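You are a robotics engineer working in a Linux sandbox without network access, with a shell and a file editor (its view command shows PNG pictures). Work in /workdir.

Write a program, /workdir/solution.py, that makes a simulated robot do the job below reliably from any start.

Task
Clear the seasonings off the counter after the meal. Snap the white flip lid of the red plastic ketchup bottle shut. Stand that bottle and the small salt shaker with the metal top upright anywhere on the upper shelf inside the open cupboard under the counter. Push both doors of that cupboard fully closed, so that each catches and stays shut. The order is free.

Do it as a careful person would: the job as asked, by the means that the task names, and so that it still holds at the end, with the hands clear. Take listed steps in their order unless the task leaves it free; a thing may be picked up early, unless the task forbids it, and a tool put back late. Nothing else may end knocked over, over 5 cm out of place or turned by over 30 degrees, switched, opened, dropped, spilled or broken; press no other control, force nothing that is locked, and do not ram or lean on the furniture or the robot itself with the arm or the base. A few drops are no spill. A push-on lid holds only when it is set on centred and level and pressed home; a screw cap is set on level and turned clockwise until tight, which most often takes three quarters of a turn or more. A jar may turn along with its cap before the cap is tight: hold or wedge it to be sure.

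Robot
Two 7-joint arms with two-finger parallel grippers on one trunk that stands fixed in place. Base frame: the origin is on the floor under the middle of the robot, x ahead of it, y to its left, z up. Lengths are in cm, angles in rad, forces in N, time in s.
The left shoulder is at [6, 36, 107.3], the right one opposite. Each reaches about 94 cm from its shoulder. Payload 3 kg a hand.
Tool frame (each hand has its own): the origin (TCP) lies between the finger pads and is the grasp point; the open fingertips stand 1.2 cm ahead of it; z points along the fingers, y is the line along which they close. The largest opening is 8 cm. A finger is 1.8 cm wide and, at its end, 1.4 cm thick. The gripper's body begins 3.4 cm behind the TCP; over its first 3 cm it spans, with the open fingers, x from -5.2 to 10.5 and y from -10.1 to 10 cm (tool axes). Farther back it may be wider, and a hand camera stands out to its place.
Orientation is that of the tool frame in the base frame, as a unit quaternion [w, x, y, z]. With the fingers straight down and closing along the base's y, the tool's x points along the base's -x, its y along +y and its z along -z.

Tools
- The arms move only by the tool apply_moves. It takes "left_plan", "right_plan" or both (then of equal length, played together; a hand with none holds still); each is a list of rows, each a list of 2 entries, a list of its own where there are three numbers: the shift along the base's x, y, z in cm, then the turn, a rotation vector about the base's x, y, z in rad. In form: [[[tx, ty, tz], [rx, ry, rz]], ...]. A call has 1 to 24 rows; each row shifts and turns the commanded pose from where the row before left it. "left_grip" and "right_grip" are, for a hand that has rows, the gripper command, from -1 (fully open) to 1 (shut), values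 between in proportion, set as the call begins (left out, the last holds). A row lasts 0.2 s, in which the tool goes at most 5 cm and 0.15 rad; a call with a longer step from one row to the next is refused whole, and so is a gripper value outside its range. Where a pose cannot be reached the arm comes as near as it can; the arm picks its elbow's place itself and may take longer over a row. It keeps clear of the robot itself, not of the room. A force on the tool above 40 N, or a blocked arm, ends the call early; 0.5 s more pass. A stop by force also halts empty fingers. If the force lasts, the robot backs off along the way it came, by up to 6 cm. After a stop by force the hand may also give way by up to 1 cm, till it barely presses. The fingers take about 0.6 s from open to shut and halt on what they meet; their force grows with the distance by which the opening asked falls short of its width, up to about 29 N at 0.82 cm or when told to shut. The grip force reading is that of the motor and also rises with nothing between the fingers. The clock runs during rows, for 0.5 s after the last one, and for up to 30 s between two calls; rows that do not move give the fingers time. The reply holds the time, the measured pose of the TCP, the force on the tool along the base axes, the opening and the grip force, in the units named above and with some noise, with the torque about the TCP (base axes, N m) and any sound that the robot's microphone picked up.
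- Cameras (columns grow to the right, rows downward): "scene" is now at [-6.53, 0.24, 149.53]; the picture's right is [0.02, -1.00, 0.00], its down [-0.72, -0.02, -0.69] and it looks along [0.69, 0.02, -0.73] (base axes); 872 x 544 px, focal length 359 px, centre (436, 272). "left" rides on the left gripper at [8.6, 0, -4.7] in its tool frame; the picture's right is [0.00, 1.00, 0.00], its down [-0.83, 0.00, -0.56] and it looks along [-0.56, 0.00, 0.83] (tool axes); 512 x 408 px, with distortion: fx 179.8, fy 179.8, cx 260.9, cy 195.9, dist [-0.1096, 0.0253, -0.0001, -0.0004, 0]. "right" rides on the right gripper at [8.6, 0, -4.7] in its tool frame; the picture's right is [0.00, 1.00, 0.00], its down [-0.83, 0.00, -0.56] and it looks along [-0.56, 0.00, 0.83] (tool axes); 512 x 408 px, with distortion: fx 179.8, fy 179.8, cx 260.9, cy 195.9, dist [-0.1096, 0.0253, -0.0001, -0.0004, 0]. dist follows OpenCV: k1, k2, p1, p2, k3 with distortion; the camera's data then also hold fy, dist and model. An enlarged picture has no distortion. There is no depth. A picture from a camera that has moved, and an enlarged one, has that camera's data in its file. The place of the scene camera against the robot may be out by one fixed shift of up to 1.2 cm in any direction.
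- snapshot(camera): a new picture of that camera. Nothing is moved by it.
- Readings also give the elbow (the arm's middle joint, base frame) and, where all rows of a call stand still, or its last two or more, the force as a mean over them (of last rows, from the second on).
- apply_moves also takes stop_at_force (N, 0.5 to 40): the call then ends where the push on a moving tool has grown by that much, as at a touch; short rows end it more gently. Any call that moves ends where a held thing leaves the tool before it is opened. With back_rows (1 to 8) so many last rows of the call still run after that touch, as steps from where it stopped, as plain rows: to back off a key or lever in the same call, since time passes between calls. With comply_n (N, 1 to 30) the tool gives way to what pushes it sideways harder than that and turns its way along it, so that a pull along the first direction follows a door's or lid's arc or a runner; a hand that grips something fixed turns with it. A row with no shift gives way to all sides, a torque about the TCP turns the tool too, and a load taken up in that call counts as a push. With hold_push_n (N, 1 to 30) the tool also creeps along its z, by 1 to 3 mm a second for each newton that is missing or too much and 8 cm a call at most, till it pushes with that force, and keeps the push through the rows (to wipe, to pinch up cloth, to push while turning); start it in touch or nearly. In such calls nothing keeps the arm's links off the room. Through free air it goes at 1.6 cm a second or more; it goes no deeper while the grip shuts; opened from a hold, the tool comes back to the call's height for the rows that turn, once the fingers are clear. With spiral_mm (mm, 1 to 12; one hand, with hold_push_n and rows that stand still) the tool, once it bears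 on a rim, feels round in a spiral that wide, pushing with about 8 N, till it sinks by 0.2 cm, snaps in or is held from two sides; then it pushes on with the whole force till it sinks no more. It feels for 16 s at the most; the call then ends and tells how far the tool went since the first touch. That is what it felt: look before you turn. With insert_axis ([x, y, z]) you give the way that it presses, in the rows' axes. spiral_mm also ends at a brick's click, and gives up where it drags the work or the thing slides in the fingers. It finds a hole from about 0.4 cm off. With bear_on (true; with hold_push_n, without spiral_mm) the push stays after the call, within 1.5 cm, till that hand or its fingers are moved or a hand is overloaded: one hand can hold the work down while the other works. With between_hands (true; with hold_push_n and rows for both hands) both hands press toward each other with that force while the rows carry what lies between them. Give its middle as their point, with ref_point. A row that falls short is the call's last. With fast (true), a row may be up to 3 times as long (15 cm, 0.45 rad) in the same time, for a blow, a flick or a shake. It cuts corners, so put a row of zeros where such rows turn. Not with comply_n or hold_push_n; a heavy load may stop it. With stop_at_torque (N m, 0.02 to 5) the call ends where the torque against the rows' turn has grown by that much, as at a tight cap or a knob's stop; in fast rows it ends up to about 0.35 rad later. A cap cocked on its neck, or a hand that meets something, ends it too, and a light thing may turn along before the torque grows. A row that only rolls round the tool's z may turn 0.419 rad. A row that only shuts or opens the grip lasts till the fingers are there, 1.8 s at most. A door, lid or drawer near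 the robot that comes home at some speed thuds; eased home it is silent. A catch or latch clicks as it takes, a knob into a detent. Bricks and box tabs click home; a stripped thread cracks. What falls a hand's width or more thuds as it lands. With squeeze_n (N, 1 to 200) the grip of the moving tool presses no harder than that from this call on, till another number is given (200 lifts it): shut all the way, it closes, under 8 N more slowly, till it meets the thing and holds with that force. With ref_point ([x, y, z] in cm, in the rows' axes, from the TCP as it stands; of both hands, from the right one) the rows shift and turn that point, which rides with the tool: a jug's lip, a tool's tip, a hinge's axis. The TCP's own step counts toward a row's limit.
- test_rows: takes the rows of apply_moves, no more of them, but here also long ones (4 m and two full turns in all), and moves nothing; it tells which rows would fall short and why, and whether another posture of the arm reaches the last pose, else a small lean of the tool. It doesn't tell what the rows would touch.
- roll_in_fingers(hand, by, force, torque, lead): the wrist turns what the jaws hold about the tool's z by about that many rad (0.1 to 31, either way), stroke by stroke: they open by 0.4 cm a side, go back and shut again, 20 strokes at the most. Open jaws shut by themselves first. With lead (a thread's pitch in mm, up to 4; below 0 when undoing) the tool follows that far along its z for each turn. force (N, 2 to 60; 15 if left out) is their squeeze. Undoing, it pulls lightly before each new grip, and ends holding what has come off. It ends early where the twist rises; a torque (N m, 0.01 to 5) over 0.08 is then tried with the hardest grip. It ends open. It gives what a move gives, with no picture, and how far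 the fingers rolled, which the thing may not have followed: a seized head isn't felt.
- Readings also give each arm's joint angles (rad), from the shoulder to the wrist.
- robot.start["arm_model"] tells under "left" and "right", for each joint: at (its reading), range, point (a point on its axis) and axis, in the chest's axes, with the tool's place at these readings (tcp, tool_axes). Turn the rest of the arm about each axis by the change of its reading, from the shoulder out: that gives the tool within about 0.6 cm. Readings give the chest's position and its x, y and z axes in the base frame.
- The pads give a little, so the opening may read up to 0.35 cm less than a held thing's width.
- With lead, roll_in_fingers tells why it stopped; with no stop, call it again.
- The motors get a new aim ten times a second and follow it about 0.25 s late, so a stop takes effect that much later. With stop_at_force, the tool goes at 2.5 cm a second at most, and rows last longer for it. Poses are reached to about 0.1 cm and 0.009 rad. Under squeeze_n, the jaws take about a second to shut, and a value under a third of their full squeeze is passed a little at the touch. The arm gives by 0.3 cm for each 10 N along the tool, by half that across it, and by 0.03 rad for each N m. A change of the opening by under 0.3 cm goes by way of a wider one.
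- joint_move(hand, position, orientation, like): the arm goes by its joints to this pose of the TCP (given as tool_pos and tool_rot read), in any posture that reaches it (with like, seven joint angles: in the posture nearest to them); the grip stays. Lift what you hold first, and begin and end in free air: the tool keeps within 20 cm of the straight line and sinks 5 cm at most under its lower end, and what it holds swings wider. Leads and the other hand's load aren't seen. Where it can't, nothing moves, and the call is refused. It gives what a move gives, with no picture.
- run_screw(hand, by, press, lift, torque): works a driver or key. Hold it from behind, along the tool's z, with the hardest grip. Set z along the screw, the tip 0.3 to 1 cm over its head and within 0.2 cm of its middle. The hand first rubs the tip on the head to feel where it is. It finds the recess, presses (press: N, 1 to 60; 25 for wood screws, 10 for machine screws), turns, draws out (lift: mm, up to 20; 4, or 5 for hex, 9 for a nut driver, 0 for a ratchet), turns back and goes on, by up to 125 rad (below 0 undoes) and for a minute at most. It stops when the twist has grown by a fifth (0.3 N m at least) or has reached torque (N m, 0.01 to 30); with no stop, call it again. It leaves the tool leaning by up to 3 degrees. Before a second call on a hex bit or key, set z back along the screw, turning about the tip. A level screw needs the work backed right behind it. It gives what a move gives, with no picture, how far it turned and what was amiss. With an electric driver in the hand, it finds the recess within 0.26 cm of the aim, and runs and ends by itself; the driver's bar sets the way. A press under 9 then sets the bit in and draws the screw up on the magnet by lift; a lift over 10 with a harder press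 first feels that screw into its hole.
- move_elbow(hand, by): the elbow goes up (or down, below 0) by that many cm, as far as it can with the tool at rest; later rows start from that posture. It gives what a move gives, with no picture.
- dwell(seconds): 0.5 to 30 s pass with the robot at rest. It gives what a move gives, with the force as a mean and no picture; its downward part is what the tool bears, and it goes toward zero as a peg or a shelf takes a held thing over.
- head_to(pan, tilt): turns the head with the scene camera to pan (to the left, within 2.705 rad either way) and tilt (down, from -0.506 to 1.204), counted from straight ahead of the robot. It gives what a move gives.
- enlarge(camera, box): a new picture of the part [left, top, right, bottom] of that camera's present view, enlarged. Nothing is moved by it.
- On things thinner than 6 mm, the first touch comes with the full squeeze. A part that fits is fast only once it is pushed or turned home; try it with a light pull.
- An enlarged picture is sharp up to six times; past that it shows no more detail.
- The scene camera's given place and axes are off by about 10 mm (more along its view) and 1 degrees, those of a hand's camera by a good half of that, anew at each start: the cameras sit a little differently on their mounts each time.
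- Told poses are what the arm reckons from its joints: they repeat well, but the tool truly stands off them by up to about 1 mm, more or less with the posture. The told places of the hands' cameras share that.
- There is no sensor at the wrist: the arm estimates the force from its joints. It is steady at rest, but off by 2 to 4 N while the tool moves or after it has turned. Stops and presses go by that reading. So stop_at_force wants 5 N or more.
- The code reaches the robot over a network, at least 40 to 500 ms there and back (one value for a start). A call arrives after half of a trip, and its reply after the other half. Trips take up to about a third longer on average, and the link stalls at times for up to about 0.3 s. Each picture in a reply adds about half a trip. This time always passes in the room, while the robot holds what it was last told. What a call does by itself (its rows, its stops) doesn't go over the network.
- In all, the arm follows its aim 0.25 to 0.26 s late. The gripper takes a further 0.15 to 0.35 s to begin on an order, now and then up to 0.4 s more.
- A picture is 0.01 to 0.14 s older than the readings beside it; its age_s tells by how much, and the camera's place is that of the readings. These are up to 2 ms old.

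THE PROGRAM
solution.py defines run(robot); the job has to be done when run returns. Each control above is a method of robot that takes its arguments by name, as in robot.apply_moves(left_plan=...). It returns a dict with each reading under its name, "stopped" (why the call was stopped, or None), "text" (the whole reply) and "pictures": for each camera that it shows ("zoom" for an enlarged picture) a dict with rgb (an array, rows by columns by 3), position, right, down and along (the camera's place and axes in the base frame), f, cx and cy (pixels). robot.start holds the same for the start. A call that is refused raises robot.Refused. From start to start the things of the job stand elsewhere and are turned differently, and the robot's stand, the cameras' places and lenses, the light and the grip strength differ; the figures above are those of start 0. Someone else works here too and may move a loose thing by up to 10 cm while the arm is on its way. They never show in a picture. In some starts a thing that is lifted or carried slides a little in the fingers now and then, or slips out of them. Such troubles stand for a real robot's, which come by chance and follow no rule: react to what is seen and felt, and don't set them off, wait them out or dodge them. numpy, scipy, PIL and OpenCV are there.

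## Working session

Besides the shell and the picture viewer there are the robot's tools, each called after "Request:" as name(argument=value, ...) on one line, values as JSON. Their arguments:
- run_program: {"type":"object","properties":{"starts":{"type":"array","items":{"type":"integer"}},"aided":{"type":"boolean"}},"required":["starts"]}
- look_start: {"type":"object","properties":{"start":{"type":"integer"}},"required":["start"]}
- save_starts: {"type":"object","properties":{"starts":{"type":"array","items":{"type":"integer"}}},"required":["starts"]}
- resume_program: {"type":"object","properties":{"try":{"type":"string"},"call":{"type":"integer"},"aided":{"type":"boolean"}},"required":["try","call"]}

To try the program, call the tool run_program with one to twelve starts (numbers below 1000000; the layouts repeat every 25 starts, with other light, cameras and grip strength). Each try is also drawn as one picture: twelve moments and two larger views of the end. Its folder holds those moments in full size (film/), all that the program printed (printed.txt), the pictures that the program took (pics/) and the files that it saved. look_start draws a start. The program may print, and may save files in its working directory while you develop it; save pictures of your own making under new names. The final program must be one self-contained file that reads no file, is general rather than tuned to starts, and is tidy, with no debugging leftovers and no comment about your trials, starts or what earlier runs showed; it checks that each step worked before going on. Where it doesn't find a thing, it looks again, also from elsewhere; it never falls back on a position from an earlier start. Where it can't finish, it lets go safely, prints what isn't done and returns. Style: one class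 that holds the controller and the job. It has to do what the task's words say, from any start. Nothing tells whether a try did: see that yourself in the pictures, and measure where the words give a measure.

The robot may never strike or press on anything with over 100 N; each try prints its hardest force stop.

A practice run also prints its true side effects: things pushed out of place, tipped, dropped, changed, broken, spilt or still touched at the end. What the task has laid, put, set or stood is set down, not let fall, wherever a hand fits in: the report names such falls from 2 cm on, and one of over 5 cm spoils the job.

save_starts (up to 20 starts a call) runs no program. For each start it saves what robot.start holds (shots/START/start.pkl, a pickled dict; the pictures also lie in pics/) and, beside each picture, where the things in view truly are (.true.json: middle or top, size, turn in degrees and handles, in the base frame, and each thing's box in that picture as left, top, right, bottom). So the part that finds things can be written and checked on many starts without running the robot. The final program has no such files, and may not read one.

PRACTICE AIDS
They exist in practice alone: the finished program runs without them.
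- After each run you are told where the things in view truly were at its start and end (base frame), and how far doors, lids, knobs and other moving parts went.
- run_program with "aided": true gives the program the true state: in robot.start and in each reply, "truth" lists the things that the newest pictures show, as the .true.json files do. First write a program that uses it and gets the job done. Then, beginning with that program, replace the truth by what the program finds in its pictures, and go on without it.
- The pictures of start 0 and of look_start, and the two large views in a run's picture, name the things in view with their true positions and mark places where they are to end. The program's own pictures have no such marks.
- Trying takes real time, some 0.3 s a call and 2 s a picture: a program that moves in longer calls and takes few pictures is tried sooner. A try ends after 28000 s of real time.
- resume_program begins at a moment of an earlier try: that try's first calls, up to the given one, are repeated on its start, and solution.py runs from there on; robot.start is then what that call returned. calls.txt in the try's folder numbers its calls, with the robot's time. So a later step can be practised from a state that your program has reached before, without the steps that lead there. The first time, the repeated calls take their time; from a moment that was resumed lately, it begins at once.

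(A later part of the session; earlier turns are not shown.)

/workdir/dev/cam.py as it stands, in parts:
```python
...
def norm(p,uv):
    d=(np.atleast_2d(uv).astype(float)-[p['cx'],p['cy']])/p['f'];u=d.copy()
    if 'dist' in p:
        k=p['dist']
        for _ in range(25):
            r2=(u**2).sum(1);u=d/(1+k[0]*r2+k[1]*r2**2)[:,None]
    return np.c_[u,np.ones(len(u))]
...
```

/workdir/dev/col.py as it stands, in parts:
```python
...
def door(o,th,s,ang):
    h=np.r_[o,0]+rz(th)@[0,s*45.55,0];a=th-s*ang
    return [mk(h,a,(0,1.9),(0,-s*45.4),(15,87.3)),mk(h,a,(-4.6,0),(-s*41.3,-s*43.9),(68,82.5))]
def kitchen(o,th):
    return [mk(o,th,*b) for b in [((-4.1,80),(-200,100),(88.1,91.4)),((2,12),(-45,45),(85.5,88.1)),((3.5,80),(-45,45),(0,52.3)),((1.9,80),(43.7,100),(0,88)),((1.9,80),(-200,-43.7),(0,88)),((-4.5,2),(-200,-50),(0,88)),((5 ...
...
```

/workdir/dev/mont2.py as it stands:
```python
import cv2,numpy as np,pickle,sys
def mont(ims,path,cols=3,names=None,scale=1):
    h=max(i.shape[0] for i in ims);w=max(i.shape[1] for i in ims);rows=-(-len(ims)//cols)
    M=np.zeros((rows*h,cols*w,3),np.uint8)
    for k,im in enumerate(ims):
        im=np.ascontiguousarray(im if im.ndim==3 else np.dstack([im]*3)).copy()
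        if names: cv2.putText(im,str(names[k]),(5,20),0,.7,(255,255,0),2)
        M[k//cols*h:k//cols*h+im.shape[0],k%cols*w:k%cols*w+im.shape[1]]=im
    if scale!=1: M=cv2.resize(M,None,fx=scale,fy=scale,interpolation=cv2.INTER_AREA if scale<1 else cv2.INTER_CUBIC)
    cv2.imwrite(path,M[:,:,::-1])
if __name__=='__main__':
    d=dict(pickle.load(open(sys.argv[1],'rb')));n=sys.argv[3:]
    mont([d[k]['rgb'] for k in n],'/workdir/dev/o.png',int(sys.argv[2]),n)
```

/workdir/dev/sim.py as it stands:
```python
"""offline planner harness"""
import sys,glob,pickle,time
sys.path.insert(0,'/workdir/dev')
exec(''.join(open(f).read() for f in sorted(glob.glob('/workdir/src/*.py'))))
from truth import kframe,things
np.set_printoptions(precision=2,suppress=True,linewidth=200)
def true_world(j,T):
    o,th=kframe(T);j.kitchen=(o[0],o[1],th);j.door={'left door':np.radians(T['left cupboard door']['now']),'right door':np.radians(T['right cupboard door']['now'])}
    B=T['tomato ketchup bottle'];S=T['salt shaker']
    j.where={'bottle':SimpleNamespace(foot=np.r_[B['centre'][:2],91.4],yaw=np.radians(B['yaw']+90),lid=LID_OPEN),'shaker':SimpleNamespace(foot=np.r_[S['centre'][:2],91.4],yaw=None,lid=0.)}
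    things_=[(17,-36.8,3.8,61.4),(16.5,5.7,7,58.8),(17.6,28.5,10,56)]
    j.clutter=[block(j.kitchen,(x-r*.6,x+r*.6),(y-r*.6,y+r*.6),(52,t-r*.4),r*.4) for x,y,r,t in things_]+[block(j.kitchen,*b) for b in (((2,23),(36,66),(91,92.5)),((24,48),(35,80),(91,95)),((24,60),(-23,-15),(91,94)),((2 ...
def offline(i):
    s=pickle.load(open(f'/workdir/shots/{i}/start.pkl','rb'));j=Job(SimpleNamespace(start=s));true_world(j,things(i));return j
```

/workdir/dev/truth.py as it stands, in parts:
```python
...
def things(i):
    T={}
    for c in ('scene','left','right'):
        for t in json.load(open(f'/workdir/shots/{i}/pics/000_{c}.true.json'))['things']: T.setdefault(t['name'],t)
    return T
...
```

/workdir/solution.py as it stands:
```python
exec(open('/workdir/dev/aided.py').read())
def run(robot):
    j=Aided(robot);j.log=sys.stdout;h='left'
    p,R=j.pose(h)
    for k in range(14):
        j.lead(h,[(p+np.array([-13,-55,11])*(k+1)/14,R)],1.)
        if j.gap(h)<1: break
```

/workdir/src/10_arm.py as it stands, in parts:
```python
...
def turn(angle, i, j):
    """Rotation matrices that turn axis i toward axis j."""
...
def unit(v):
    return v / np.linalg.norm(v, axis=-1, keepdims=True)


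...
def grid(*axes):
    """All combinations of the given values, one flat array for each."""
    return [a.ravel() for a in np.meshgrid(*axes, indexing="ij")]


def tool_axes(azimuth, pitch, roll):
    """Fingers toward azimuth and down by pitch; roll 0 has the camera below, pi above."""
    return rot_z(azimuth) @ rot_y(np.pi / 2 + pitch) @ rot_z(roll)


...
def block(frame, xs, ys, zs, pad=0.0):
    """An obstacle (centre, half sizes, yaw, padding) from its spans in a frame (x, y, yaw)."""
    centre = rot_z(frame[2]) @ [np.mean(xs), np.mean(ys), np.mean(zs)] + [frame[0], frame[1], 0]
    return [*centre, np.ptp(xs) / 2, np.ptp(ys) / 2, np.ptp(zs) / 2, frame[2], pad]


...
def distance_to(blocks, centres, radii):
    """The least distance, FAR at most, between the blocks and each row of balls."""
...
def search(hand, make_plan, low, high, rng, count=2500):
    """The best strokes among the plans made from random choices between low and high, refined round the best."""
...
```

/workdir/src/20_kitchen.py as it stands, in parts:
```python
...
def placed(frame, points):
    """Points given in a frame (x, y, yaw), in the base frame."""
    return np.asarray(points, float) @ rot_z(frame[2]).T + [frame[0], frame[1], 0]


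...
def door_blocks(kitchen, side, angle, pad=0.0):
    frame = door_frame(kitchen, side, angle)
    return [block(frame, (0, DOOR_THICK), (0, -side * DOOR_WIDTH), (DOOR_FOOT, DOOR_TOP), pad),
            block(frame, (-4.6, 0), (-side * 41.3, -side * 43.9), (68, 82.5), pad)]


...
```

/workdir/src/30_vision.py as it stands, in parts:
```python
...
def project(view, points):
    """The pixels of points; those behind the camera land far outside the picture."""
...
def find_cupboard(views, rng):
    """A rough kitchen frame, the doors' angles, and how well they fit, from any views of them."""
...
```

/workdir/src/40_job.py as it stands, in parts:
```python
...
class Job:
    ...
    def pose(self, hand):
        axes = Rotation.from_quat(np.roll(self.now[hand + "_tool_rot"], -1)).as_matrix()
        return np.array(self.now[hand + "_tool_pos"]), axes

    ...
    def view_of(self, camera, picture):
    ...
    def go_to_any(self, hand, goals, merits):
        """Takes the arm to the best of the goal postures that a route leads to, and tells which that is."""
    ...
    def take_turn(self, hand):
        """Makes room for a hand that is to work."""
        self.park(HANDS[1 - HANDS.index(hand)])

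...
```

View /workdir/dev/o.png

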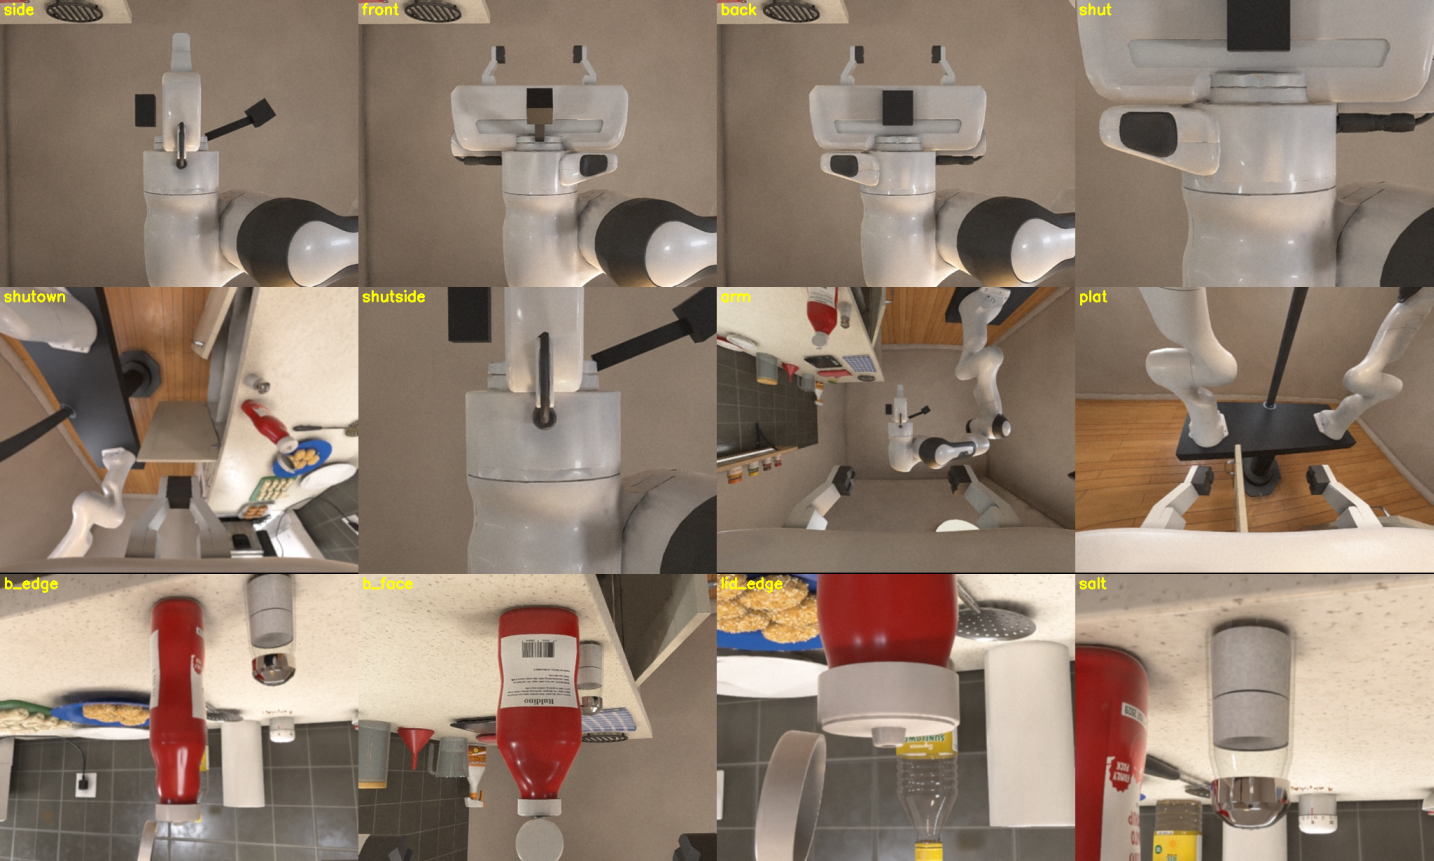

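```bash
cd /workdir; python -c "
import pickle,sys,numpy as np
sys.path.insert(0,'dev')
from mont2 import mont
np.set_printoptions(precision=3,suppress=True,linewidth=200)
d=pickle.load(open('dev/surveyK.pkl','rb'));print(type(d),len(d),type(d[0]) if isinstance(d,list) else d.keys())
d=pickle.load(open('runs/005_start10/survey.pkl','rb'))
for n,p in d: print(n,p['rgb'].shape,round(p['f']),round(p['cx']),round(p['cy']),np.array(p['position']),np.array(p['along']),[k for k in p if k not in ('rgb','f','cx','cy','position','along','right','down','state')])
"; ls runs; cat runs/005_start10/calls.txt | head -30
```

```text
<class 'dict'> 37 dict_keys(['a', 'a0', 'a1', 'a2', 'a3', 'b', 'b0', 'b1', 'b2', 'b3', 'c', 'c0', 'c1', 'c2', 'c3', 'd', 'd0', 'd1', 'd2', 'd3', 'e', 'e0', 'e1', 'e2', 'e3', 'f', 'f0', 'f1', 'f2', 'f3', 'g', 'g0', 'g1', 'g2', 'g3', 'h', 'h0'])
side (410, 512, 3) 554 255 224 [ 45.08 -24.94 135.17] [0.001 0.999 0.046] ['age_s', 'cam']
front (410, 512, 3) 554 255 224 [ 45.07 -24.96 135.17] [0.001 0.999 0.046] ['age_s', 'cam']
back (410, 512, 3) 554 255 224 [ 45.07 -24.96 135.17] [0.001 0.999 0.046] ['age_s', 'cam']
shut (410, 512, 3) 1139 255 165 [ 45.07 -24.96 135.17] [0.001 0.999 0.046] ['age_s', 'cam']
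shutown (408, 512, 3) 180 261 196 [ 44.88  28.65 129.77] [-0.002 -0.564 -0.826] ['fy', 'dist', 'model', 'age_s', 'cam']
shutside (410, 512, 3) 1139 255 165 [ 45.07 -24.96 135.17] [0.001 0.999 0.046] ['age_s', 'cam']
arm (408, 512, 3) 180 261 196 [ 45.07 -24.96 135.17] [0.001 0.999 0.046] ['fy', 'dist', 'model', 'age_s', 'cam']
plat (408, 512, 3) 180 261 196 [ 45.09 -25.   125.07] [-0.644  0.215 -0.734] ['fy', 'dist', 'model', 'age_s', 'cam']
b_edge (410, 512, 3) 489 255 204 [ 38.56  21.61 108.03] [ 0.917 -0.354 -0.185] ['age_s', 'cam']
b_face (410, 512, 3) 489 255 204 [ 57.14 -19.74 108.06] [ 0.351  0.919 -0.178] ['age_s', 'cam']
lid_edge (410, 512, 3) 908 255 204 [ 51.59  16.58 114.06] [ 0.921 -0.354 -0.163] ['age_s', 'cam']
salt (410, 512, 3) 752 255 204 [ 43.54  24.37 101.88] [ 0.941 -0.218 -0.26 ] ['age_s', 'cam']
003_start14
004_start20
005_start10
006_start23
007_start23
008_start23
009_start2
009_start23
009_start7
010_start0
010_start1
011_start1
011_start2
011_start3
011_start4
011_start5
011_start6
012_start4
1 2.4 s joint_move
2 3.7 s dwell
3 5.6 s joint_move
4 6.9 s dwell
5 10.8 s joint_move
6 12.1 s dwell
7 12.4 s enlarge
8 15.6 s joint_move
9 16.9 s dwell
10 17.2 s enlarge
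11 22.4 s joint_move
12 23.8 s dwell
13 24.1 s enlarge
14 26.8 s apply_moves
15 27.1 s enlarge
16 27.6 s snapshot
17 30.7 s joint_move
18 32.0 s dwell
19 32.3 s enlarge
20 34.7 s apply_moves
21 35.0 s snapshot
22 38.2 s joint_move
23 39.5 s dwell
24 41.9 s joint_move
25 43.2 s dwell
26 43.5 s snapshot
27 46.0 s joint_move
28 47.3 s dwell
29 48.3 s joint_move
30 49.6 s dwell
```

```bash
cd /workdir; cat > dev/collect.py <<'EOF'
exec(open('/workdir/dev/sim.py').read())
class Collect(Job):
    def take(self, camera, around=None, tag=''):
        if around is None:
            picture = self.robot.snapshot(camera=camera)["pictures"][camera]
        else:
            wide = self.view_of(camera, self.lens(camera))
            pixels = project(wide, around)
            low, high = pixels.min(0), pixels.max(0)
            half = np.minimum(max(((high - low) / wide.size).max(), 1 / 6), 1) * wide.size / 2
            middle = np.clip((low + high) / 2, half, wide.size - half)
            picture = self.robot.enlarge(camera=camera, box=[int(v) for v in (*(middle - half), *(middle + half))])["pictures"]["zoom"]
        self.out.append((tag,camera,dict(picture),{k:v for k,v in self.now.items() if k not in ('pictures','text')}))
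        return self.view_of(camera, picture)
    def lens(self,hand):
        pos,axes=self.pose(hand);p=dict(self.robot.start['pictures'][hand]);c=axes@CAMERA_AXES
        p.update(position=pos+axes@CAMERA_AT,right=c[:,0],down=c[:,1],along=c[:,2]);return p
    def look_at(self, hand, sights, elevations, distance, earlier=()):
        target, blocks = sights.mean(0), self.blocks(hand)
        def make_plan(azimuth, elevation, away, roll, nod):
            sight = tool_axes(self.kitchen[2] + azimuth, elevation, roll)
            camera, axes = target - away[:, None] * sight[:, :, 2], sight @ turn(-nod, 1, 2) @ CAMERA_AXES.T
            lines = sights[:, None] + (camera[:, None, None] - sights[:, None]) * np.linspace(0.08, 1, 16)[:, None]
            shown = distance_to(screens, lines.reshape(-1, 16, 3).astype(np.float32), np.zeros(16)) > 1
            bonus = 8 * (shown.reshape(len(away), -1).mean(1) - 1) - np.abs(away / distance - 1) * 3
            if earlier:
                apart = np.arccos(sight[:, :, 2] @ unit(target - np.array([view.pos for view in earlier])).T).min(1)
                bonus += 5 * np.minimum(apart - 0.8, 0)
            for view in earlier:
                if view.camera == hand:
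                    bonus -= np.maximum((axes @ CAMERA_AXES)[:, :, 0] @ view.axes[:, 0] - 0.3, 0)
            bonus -= bonus.max()
            return SimpleNamespace(pos=(camera - axes @ CAMERA_AT)[:, None], axes=axes[:, None], key=0, bonus=bonus,
                                   scenes=[(blocks, OPEN_HAND)])
        screens=[block(self.kitchen, *FURNITURE[k]) for k in (0,3,4)]+[door_blocks(self.kitchen,DOORS[n],a)[0] for n,a in self.door.items()]
        self.take_turn(hand);blocks=self.blocks(hand)
        t=time.time()
        ways = search(hand, make_plan, [-2, elevations[0], 0.7 * distance, -np.pi, 0.05], [2, elevations[1], 1.5 * distance, np.pi, 0.35], self.rng, 1500)
        if not len(ways.q): raise RuntimeError('no view')
        k=self.go_to_any(hand, ways.q[:, 0], ways.merit)
        print(hand,'view',ways.choice[k],'merit %.1f room %.1f'%(ways.merit[k],ways.room[k]),'%.1f s'%(time.time()-t),file=self.log)
    def run(s):
        s.log=open('log.txt','w');s.out=[('start',c,dict(p),{k:v for k,v in s.now.items() if k not in ('pictures','text')}) for c,p in s.now['pictures'].items()]
        T={t['name']:t for t in s.now['truth']}
        V=[s.view_of(c,p) for c,p in s.now['pictures'].items()]
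        x,r=find_cupboard(V,s.rng)[0];s.kitchen=x[:3];s.door=dict(zip(DOORS,x[3:]))
        s.clutter=[block(s.kitchen,(-6,80),(-200,100),(COUNTER,COUNTER+25)),block(s.kitchen,(0,80),(-45,45),(SHELF,COUNTER))]
        c=T['tomato ketchup bottle']['centre'];i=int(np.argmin([np.linalg.norm(np.array(things(i)['tomato ketchup bottle']['centre'])-c) for i in range(25)]));T=things(i)
        B,S=(np.array(T[n]['centre']) for n in ('tomato ketchup bottle','salt shaker'))
        cube=np.array(grid([-1,1],[-1,1],[-1,1])).T
        hands=sorted(HANDS,key=lambda h:-np.linalg.norm(SHOULDER[h]-placed(s.kitchen,[14,0,100])))
        views=[];inside=[]
        for hand in hands:
            for k in range(3):
                try: s.look_at(hand,placed(s.kitchen,[[14,0,COUNTER+1]]),(0.6,1.45),50,views)
                except RuntimeError as e: print(e);continue
                views.append(s.take(hand,tag='counter'))
                s.take(hand,placed(s.kitchen,[14,0,COUNTER]+cube*[14,14,0]),'speckle')
                s.take(hand,B+[0,0,2]+cube*[6,6,13],'bottle')
                s.take(hand,S+cube*[6,6,6],'shaker')
            for k in range(2):
                try: s.look_at(hand,placed(s.kitchen,[[10,y,SHELF+2] for y in (-35,-25,-15,-5,5,15)]),(0.2,1.0),42,inside)
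                except RuntimeError as e: print(e);continue
                inside.append(s.take(hand,tag='shelf'))
        pickle.dump(dict(layout=i,views=s.out,rough=x),open('data.pkl','wb'))
def run(robot): Collect(robot).run()
EOF
echo "exec(open('/workdir/dev/collect.py').read())" > solution.py
```

```text
(no output)
```

Request:
run_program(starts=[100,101], aided=true)

```text
start 100: the program ran to its end; ended at 64 s after 60 calls; force stops 0; side effects: none; picture: runs/013_start100/film.png
truly, at the start (base frame, cm): tomato ketchup bottle flip lid middle [82.9, 4.6, 113.0], turned to 100.0 degrees (shut 0.0, open 150.0); tomato ketchup bottle middle [80.8, 6.3, 101.2], turned -129.0 degrees; top cupboard shelf top [101.0, 16.7, 52.3], turned -90.0 degrees; salt shaker middle [71.5, 33.0, 95.8], turned 22.0 degrees; left cupboard door middle [64.4, 40.5, 51.3], turned to 20.0 degrees (shut 0.0, open 108.0); right cupboard door middle [48.5, -28.0, 51.3], turned to 90.0 degrees (shut 0.0, open 108.0)
truly, at the end (base frame, cm): tomato ketchup bottle flip lid middle [82.9, 4.6, 113.0], turned to 100.0 degrees (shut 0.0, open 150.0); tomato ketchup bottle middle [80.8, 6.3, 101.2], turned -129.0 degrees; top cupboard shelf top [101.0, 16.7, 52.3], turned -90.0 degrees; salt shaker middle [71.5, 33.0, 95.8], turned 22.0 degrees; left cupboard door middle [64.4, 40.5, 51.3], turned to 20.0 degrees (shut 0.0, open 108.0); right cupboard door middle [48.5, -28.0, 51.3], turned to 90.0 degrees (shut 0.0, open 108.0)
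truly, parts that move: tomato ketchup bottle flip lid turns from 0 (shut) to 150 (open) degrees: 100 at the start, 100 to 100 on the way, 100 at the end; left cupboard door turns from 0 (shut) to 108 (open) degrees: 20 at the start, 20 to 20 on the way, 20 at the end; right cupboard door turns from 0 (shut) to 108 (open) degrees: 90 at the start, 90 to 90 on the way, 90 at the end; kitchen scale tare button slides from 0 (shut) to 2 (open) mm: -0 at the start, -0 to -0 on the way, -0 at the end

start 101: the program ran to its end; ended at 69 s after 55 calls; force stops 0; side effects: none; picture: runs/013_start101/film.png
truly, at the start (base frame, cm): tomato ketchup bottle flip lid middle [72.6, 33.8, 113.0], turned to 100.0 degrees (shut 0.0, open 150.0); tomato ketchup bottle middle [74.7, 32.0, 101.2], turned 48.0 degrees; salt shaker middle [82.9, 24.9, 95.8], turned -16.0 degrees; left cupboard door middle [38.0, 24.7, 51.3], turned to 20.0 degrees (shut 0.0, open 108.0); right cupboard door middle [75.3, -35.0, 51.3], turned to 90.0 degrees (shut 0.0, open 108.0)
truly, at the end (base frame, cm): tomato ketchup bottle flip lid middle [72.6, 33.8, 113.0], turned to 100.0 degrees (shut 0.0, open 150.0); tomato ketchup bottle middle [74.7, 32.0, 101.2], turned 48.0 degrees; top cupboard shelf top [80.8, 33.7, 52.3], turned -45.0 degrees; salt shaker middle [82.9, 24.9, 95.8], turned -16.0 degrees; left cupboard door middle [38.0, 24.7, 51.3], turned to 20.0 degrees (shut 0.0, open 108.0); right cupboard door middle [75.3, -35.0, 51.3], turned to 90.0 degrees (shut 0.0, open 108.0); cereal bowl middle [68.1, 29.5, 55.7], turned -45.0 degrees
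truly, parts that move: tomato ketchup bottle flip lid turns from 0 (shut) to 150 (open) degrees: 100 at the start, 100 to 100 on the way, 100 at the end; left cupboard door turns from 0 (shut) to 108 (open) degrees: 20 at the start, 20 to 20 on the way, 20 at the end; right cupboard door turns from 0 (shut) to 108 (open) degrees: 90 at the start, 90 to 90 on the way, 90 at the end; kitchen scale tare button slides from 0 (shut) to 2 (open) mm: -0 at the start, -0 to -0 on the way, -0 at the end
```

```bash
cd /workdir; cat runs/013_start10[01]/log.txt; cat > dev/show.py <<'EOF'
import pickle,sys,glob
sys.path.insert(0,'/workdir/dev')
from mont2 import mont
ims=[];names=[]
for s in sys.argv[3:]:
    d=pickle.load(open(sorted(glob.glob(f'/workdir/runs/*_start{s}/data.pkl'))[-1],'rb'))
    for t,c,p,n in d['views']:
        if t in sys.argv[1].split(','): ims.append(p['rgb']);names.append(f'{s} {c}')
mont(ims,'/workdir/dev/o.png',int(sys.argv[2]),names,min(1,3.6/int(sys.argv[2])))
EOF
python dev/show.py counter,speckle,bottle,shaker 4 100
```

```text
right view [ 0.35  0.75 51.08  1.15  0.26] merit 3.9 room 4.0 3.2 s
right view [ 1.62  0.94 49.99  0.2   0.21] merit 4.0 room 4.0 12.6 s
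right view [-0.62  0.6  49.71  3.02  0.09] merit 3.8 room 4.0 9.8 s
right view [-0.06  0.68 42.74  2.39  0.24] merit 3.9 room 4.0 5.9 s
right view [ 0.66  0.2  39.96  0.64  0.26] merit 3.5 room 4.0 5.8 s
left view [-1.34  1.34 47.13 -2.84  0.16] merit 3.8 room 4.0 8.1 s
left view [-1.48  0.77 54.17  2.2   0.22] merit 3.7 room 4.0 3.0 s
left view [-0.39  1.   53.15  1.05  0.28] merit 3.4 room 4.0 6.8 s
left view [ 0.86  0.81 40.56 -0.26  0.21] merit 3.6 room 4.0 11.4 s
left view [ 0.08  0.24 41.09  1.13  0.24] merit 3.9 room 4.0 3.0 s
right view [-0.58  0.94 50.05  2.18  0.1 ] merit 4.0 room 4.0 2.9 s
right view [ 0.55  0.7  51.39 -1.4   0.28] merit 3.8 room 4.0 4.3 s
right view [ 0.67  1.33 48.36 -0.04  0.06] merit 3.8 room 4.0 11.7 s
right view [ 0.13  0.7  43.41  1.33  0.27] merit 3.9 room 4.0 10.9 s
right view [ 0.67  0.2  39.36  0.98  0.11] merit 2.8 room 3.8 6.0 s
left view [-1.78  0.7  49.83  1.49  0.23] merit 4.0 room 4.0 5.5 s
left view [-2.    1.25 49.7   2.69  0.29] merit 4.0 room 4.0 3.3 s
left view [-0.09  0.61 49.53 -0.21  0.18] merit 4.0 room 4.0 5.8 s
left view [-0.99  0.84 58.94  3.03  0.24] merit 3.5 room 4.0 5.4 s
left view [ 0.13  0.2  42.06  0.88  0.08] merit 4.0 room 4.0 8.4 s
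```

View /workdir/dev/o.png

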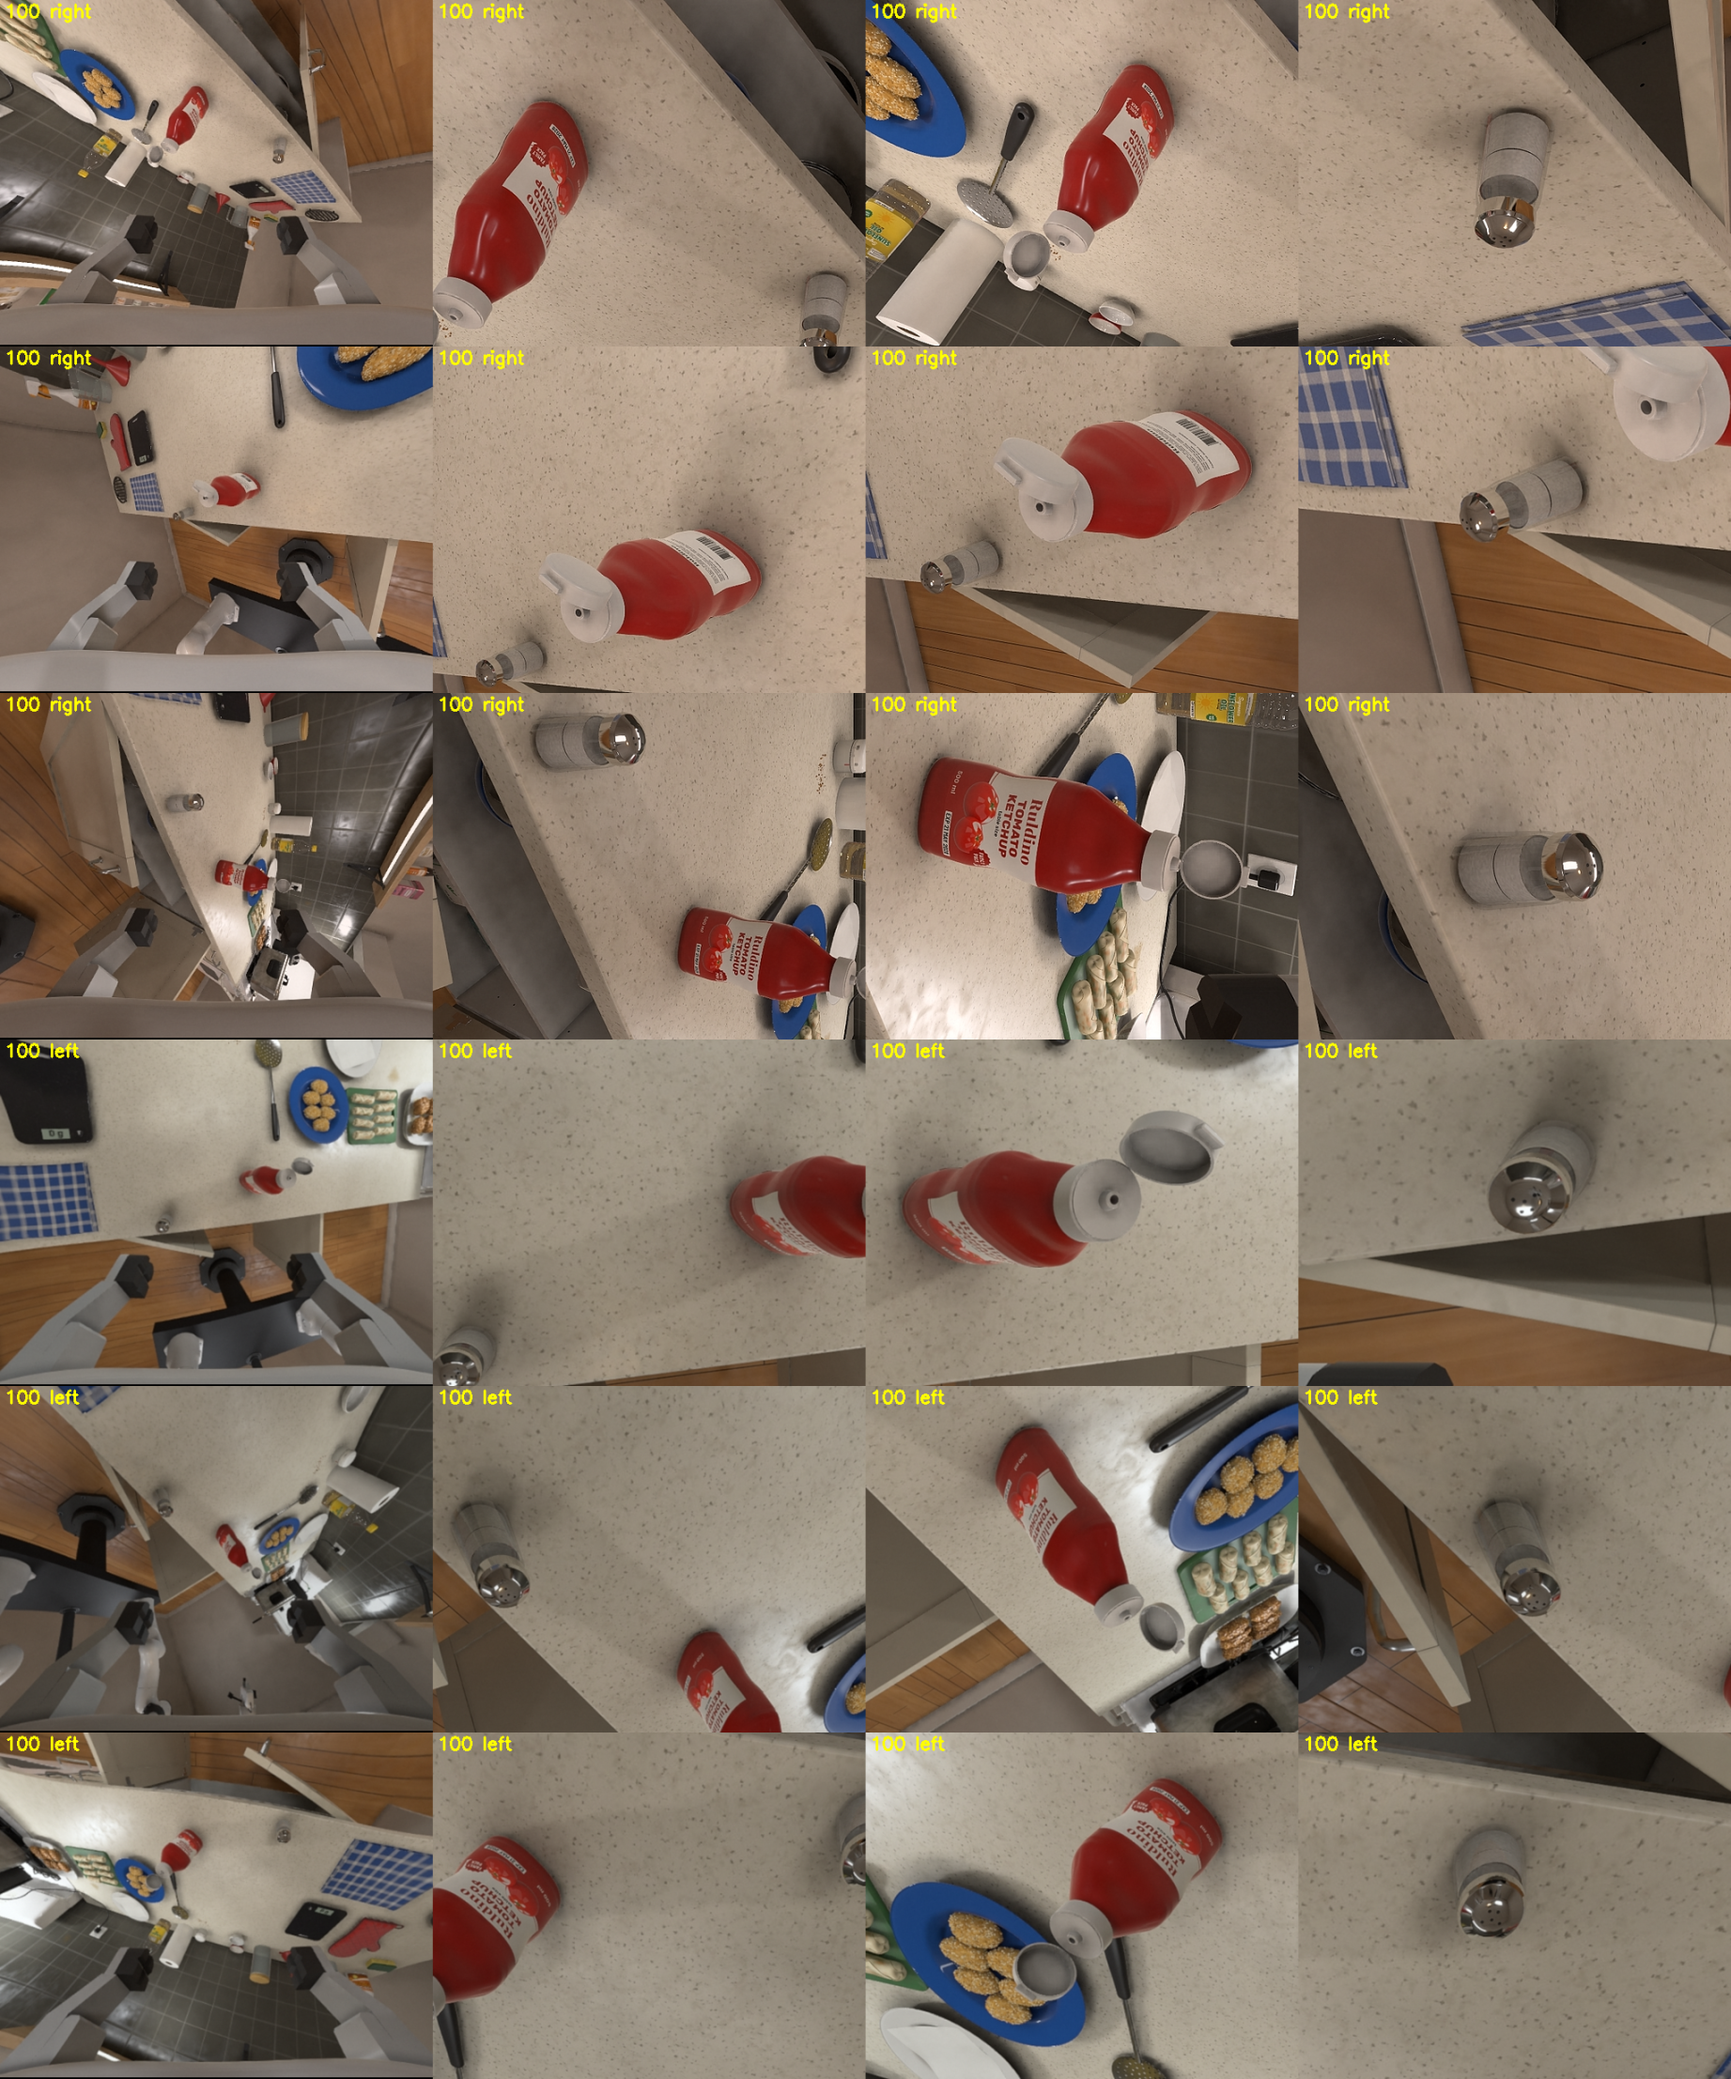

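```bash
cd /workdir; python dev/show.py shelf 4 100 101
```

```text
(no output)
```

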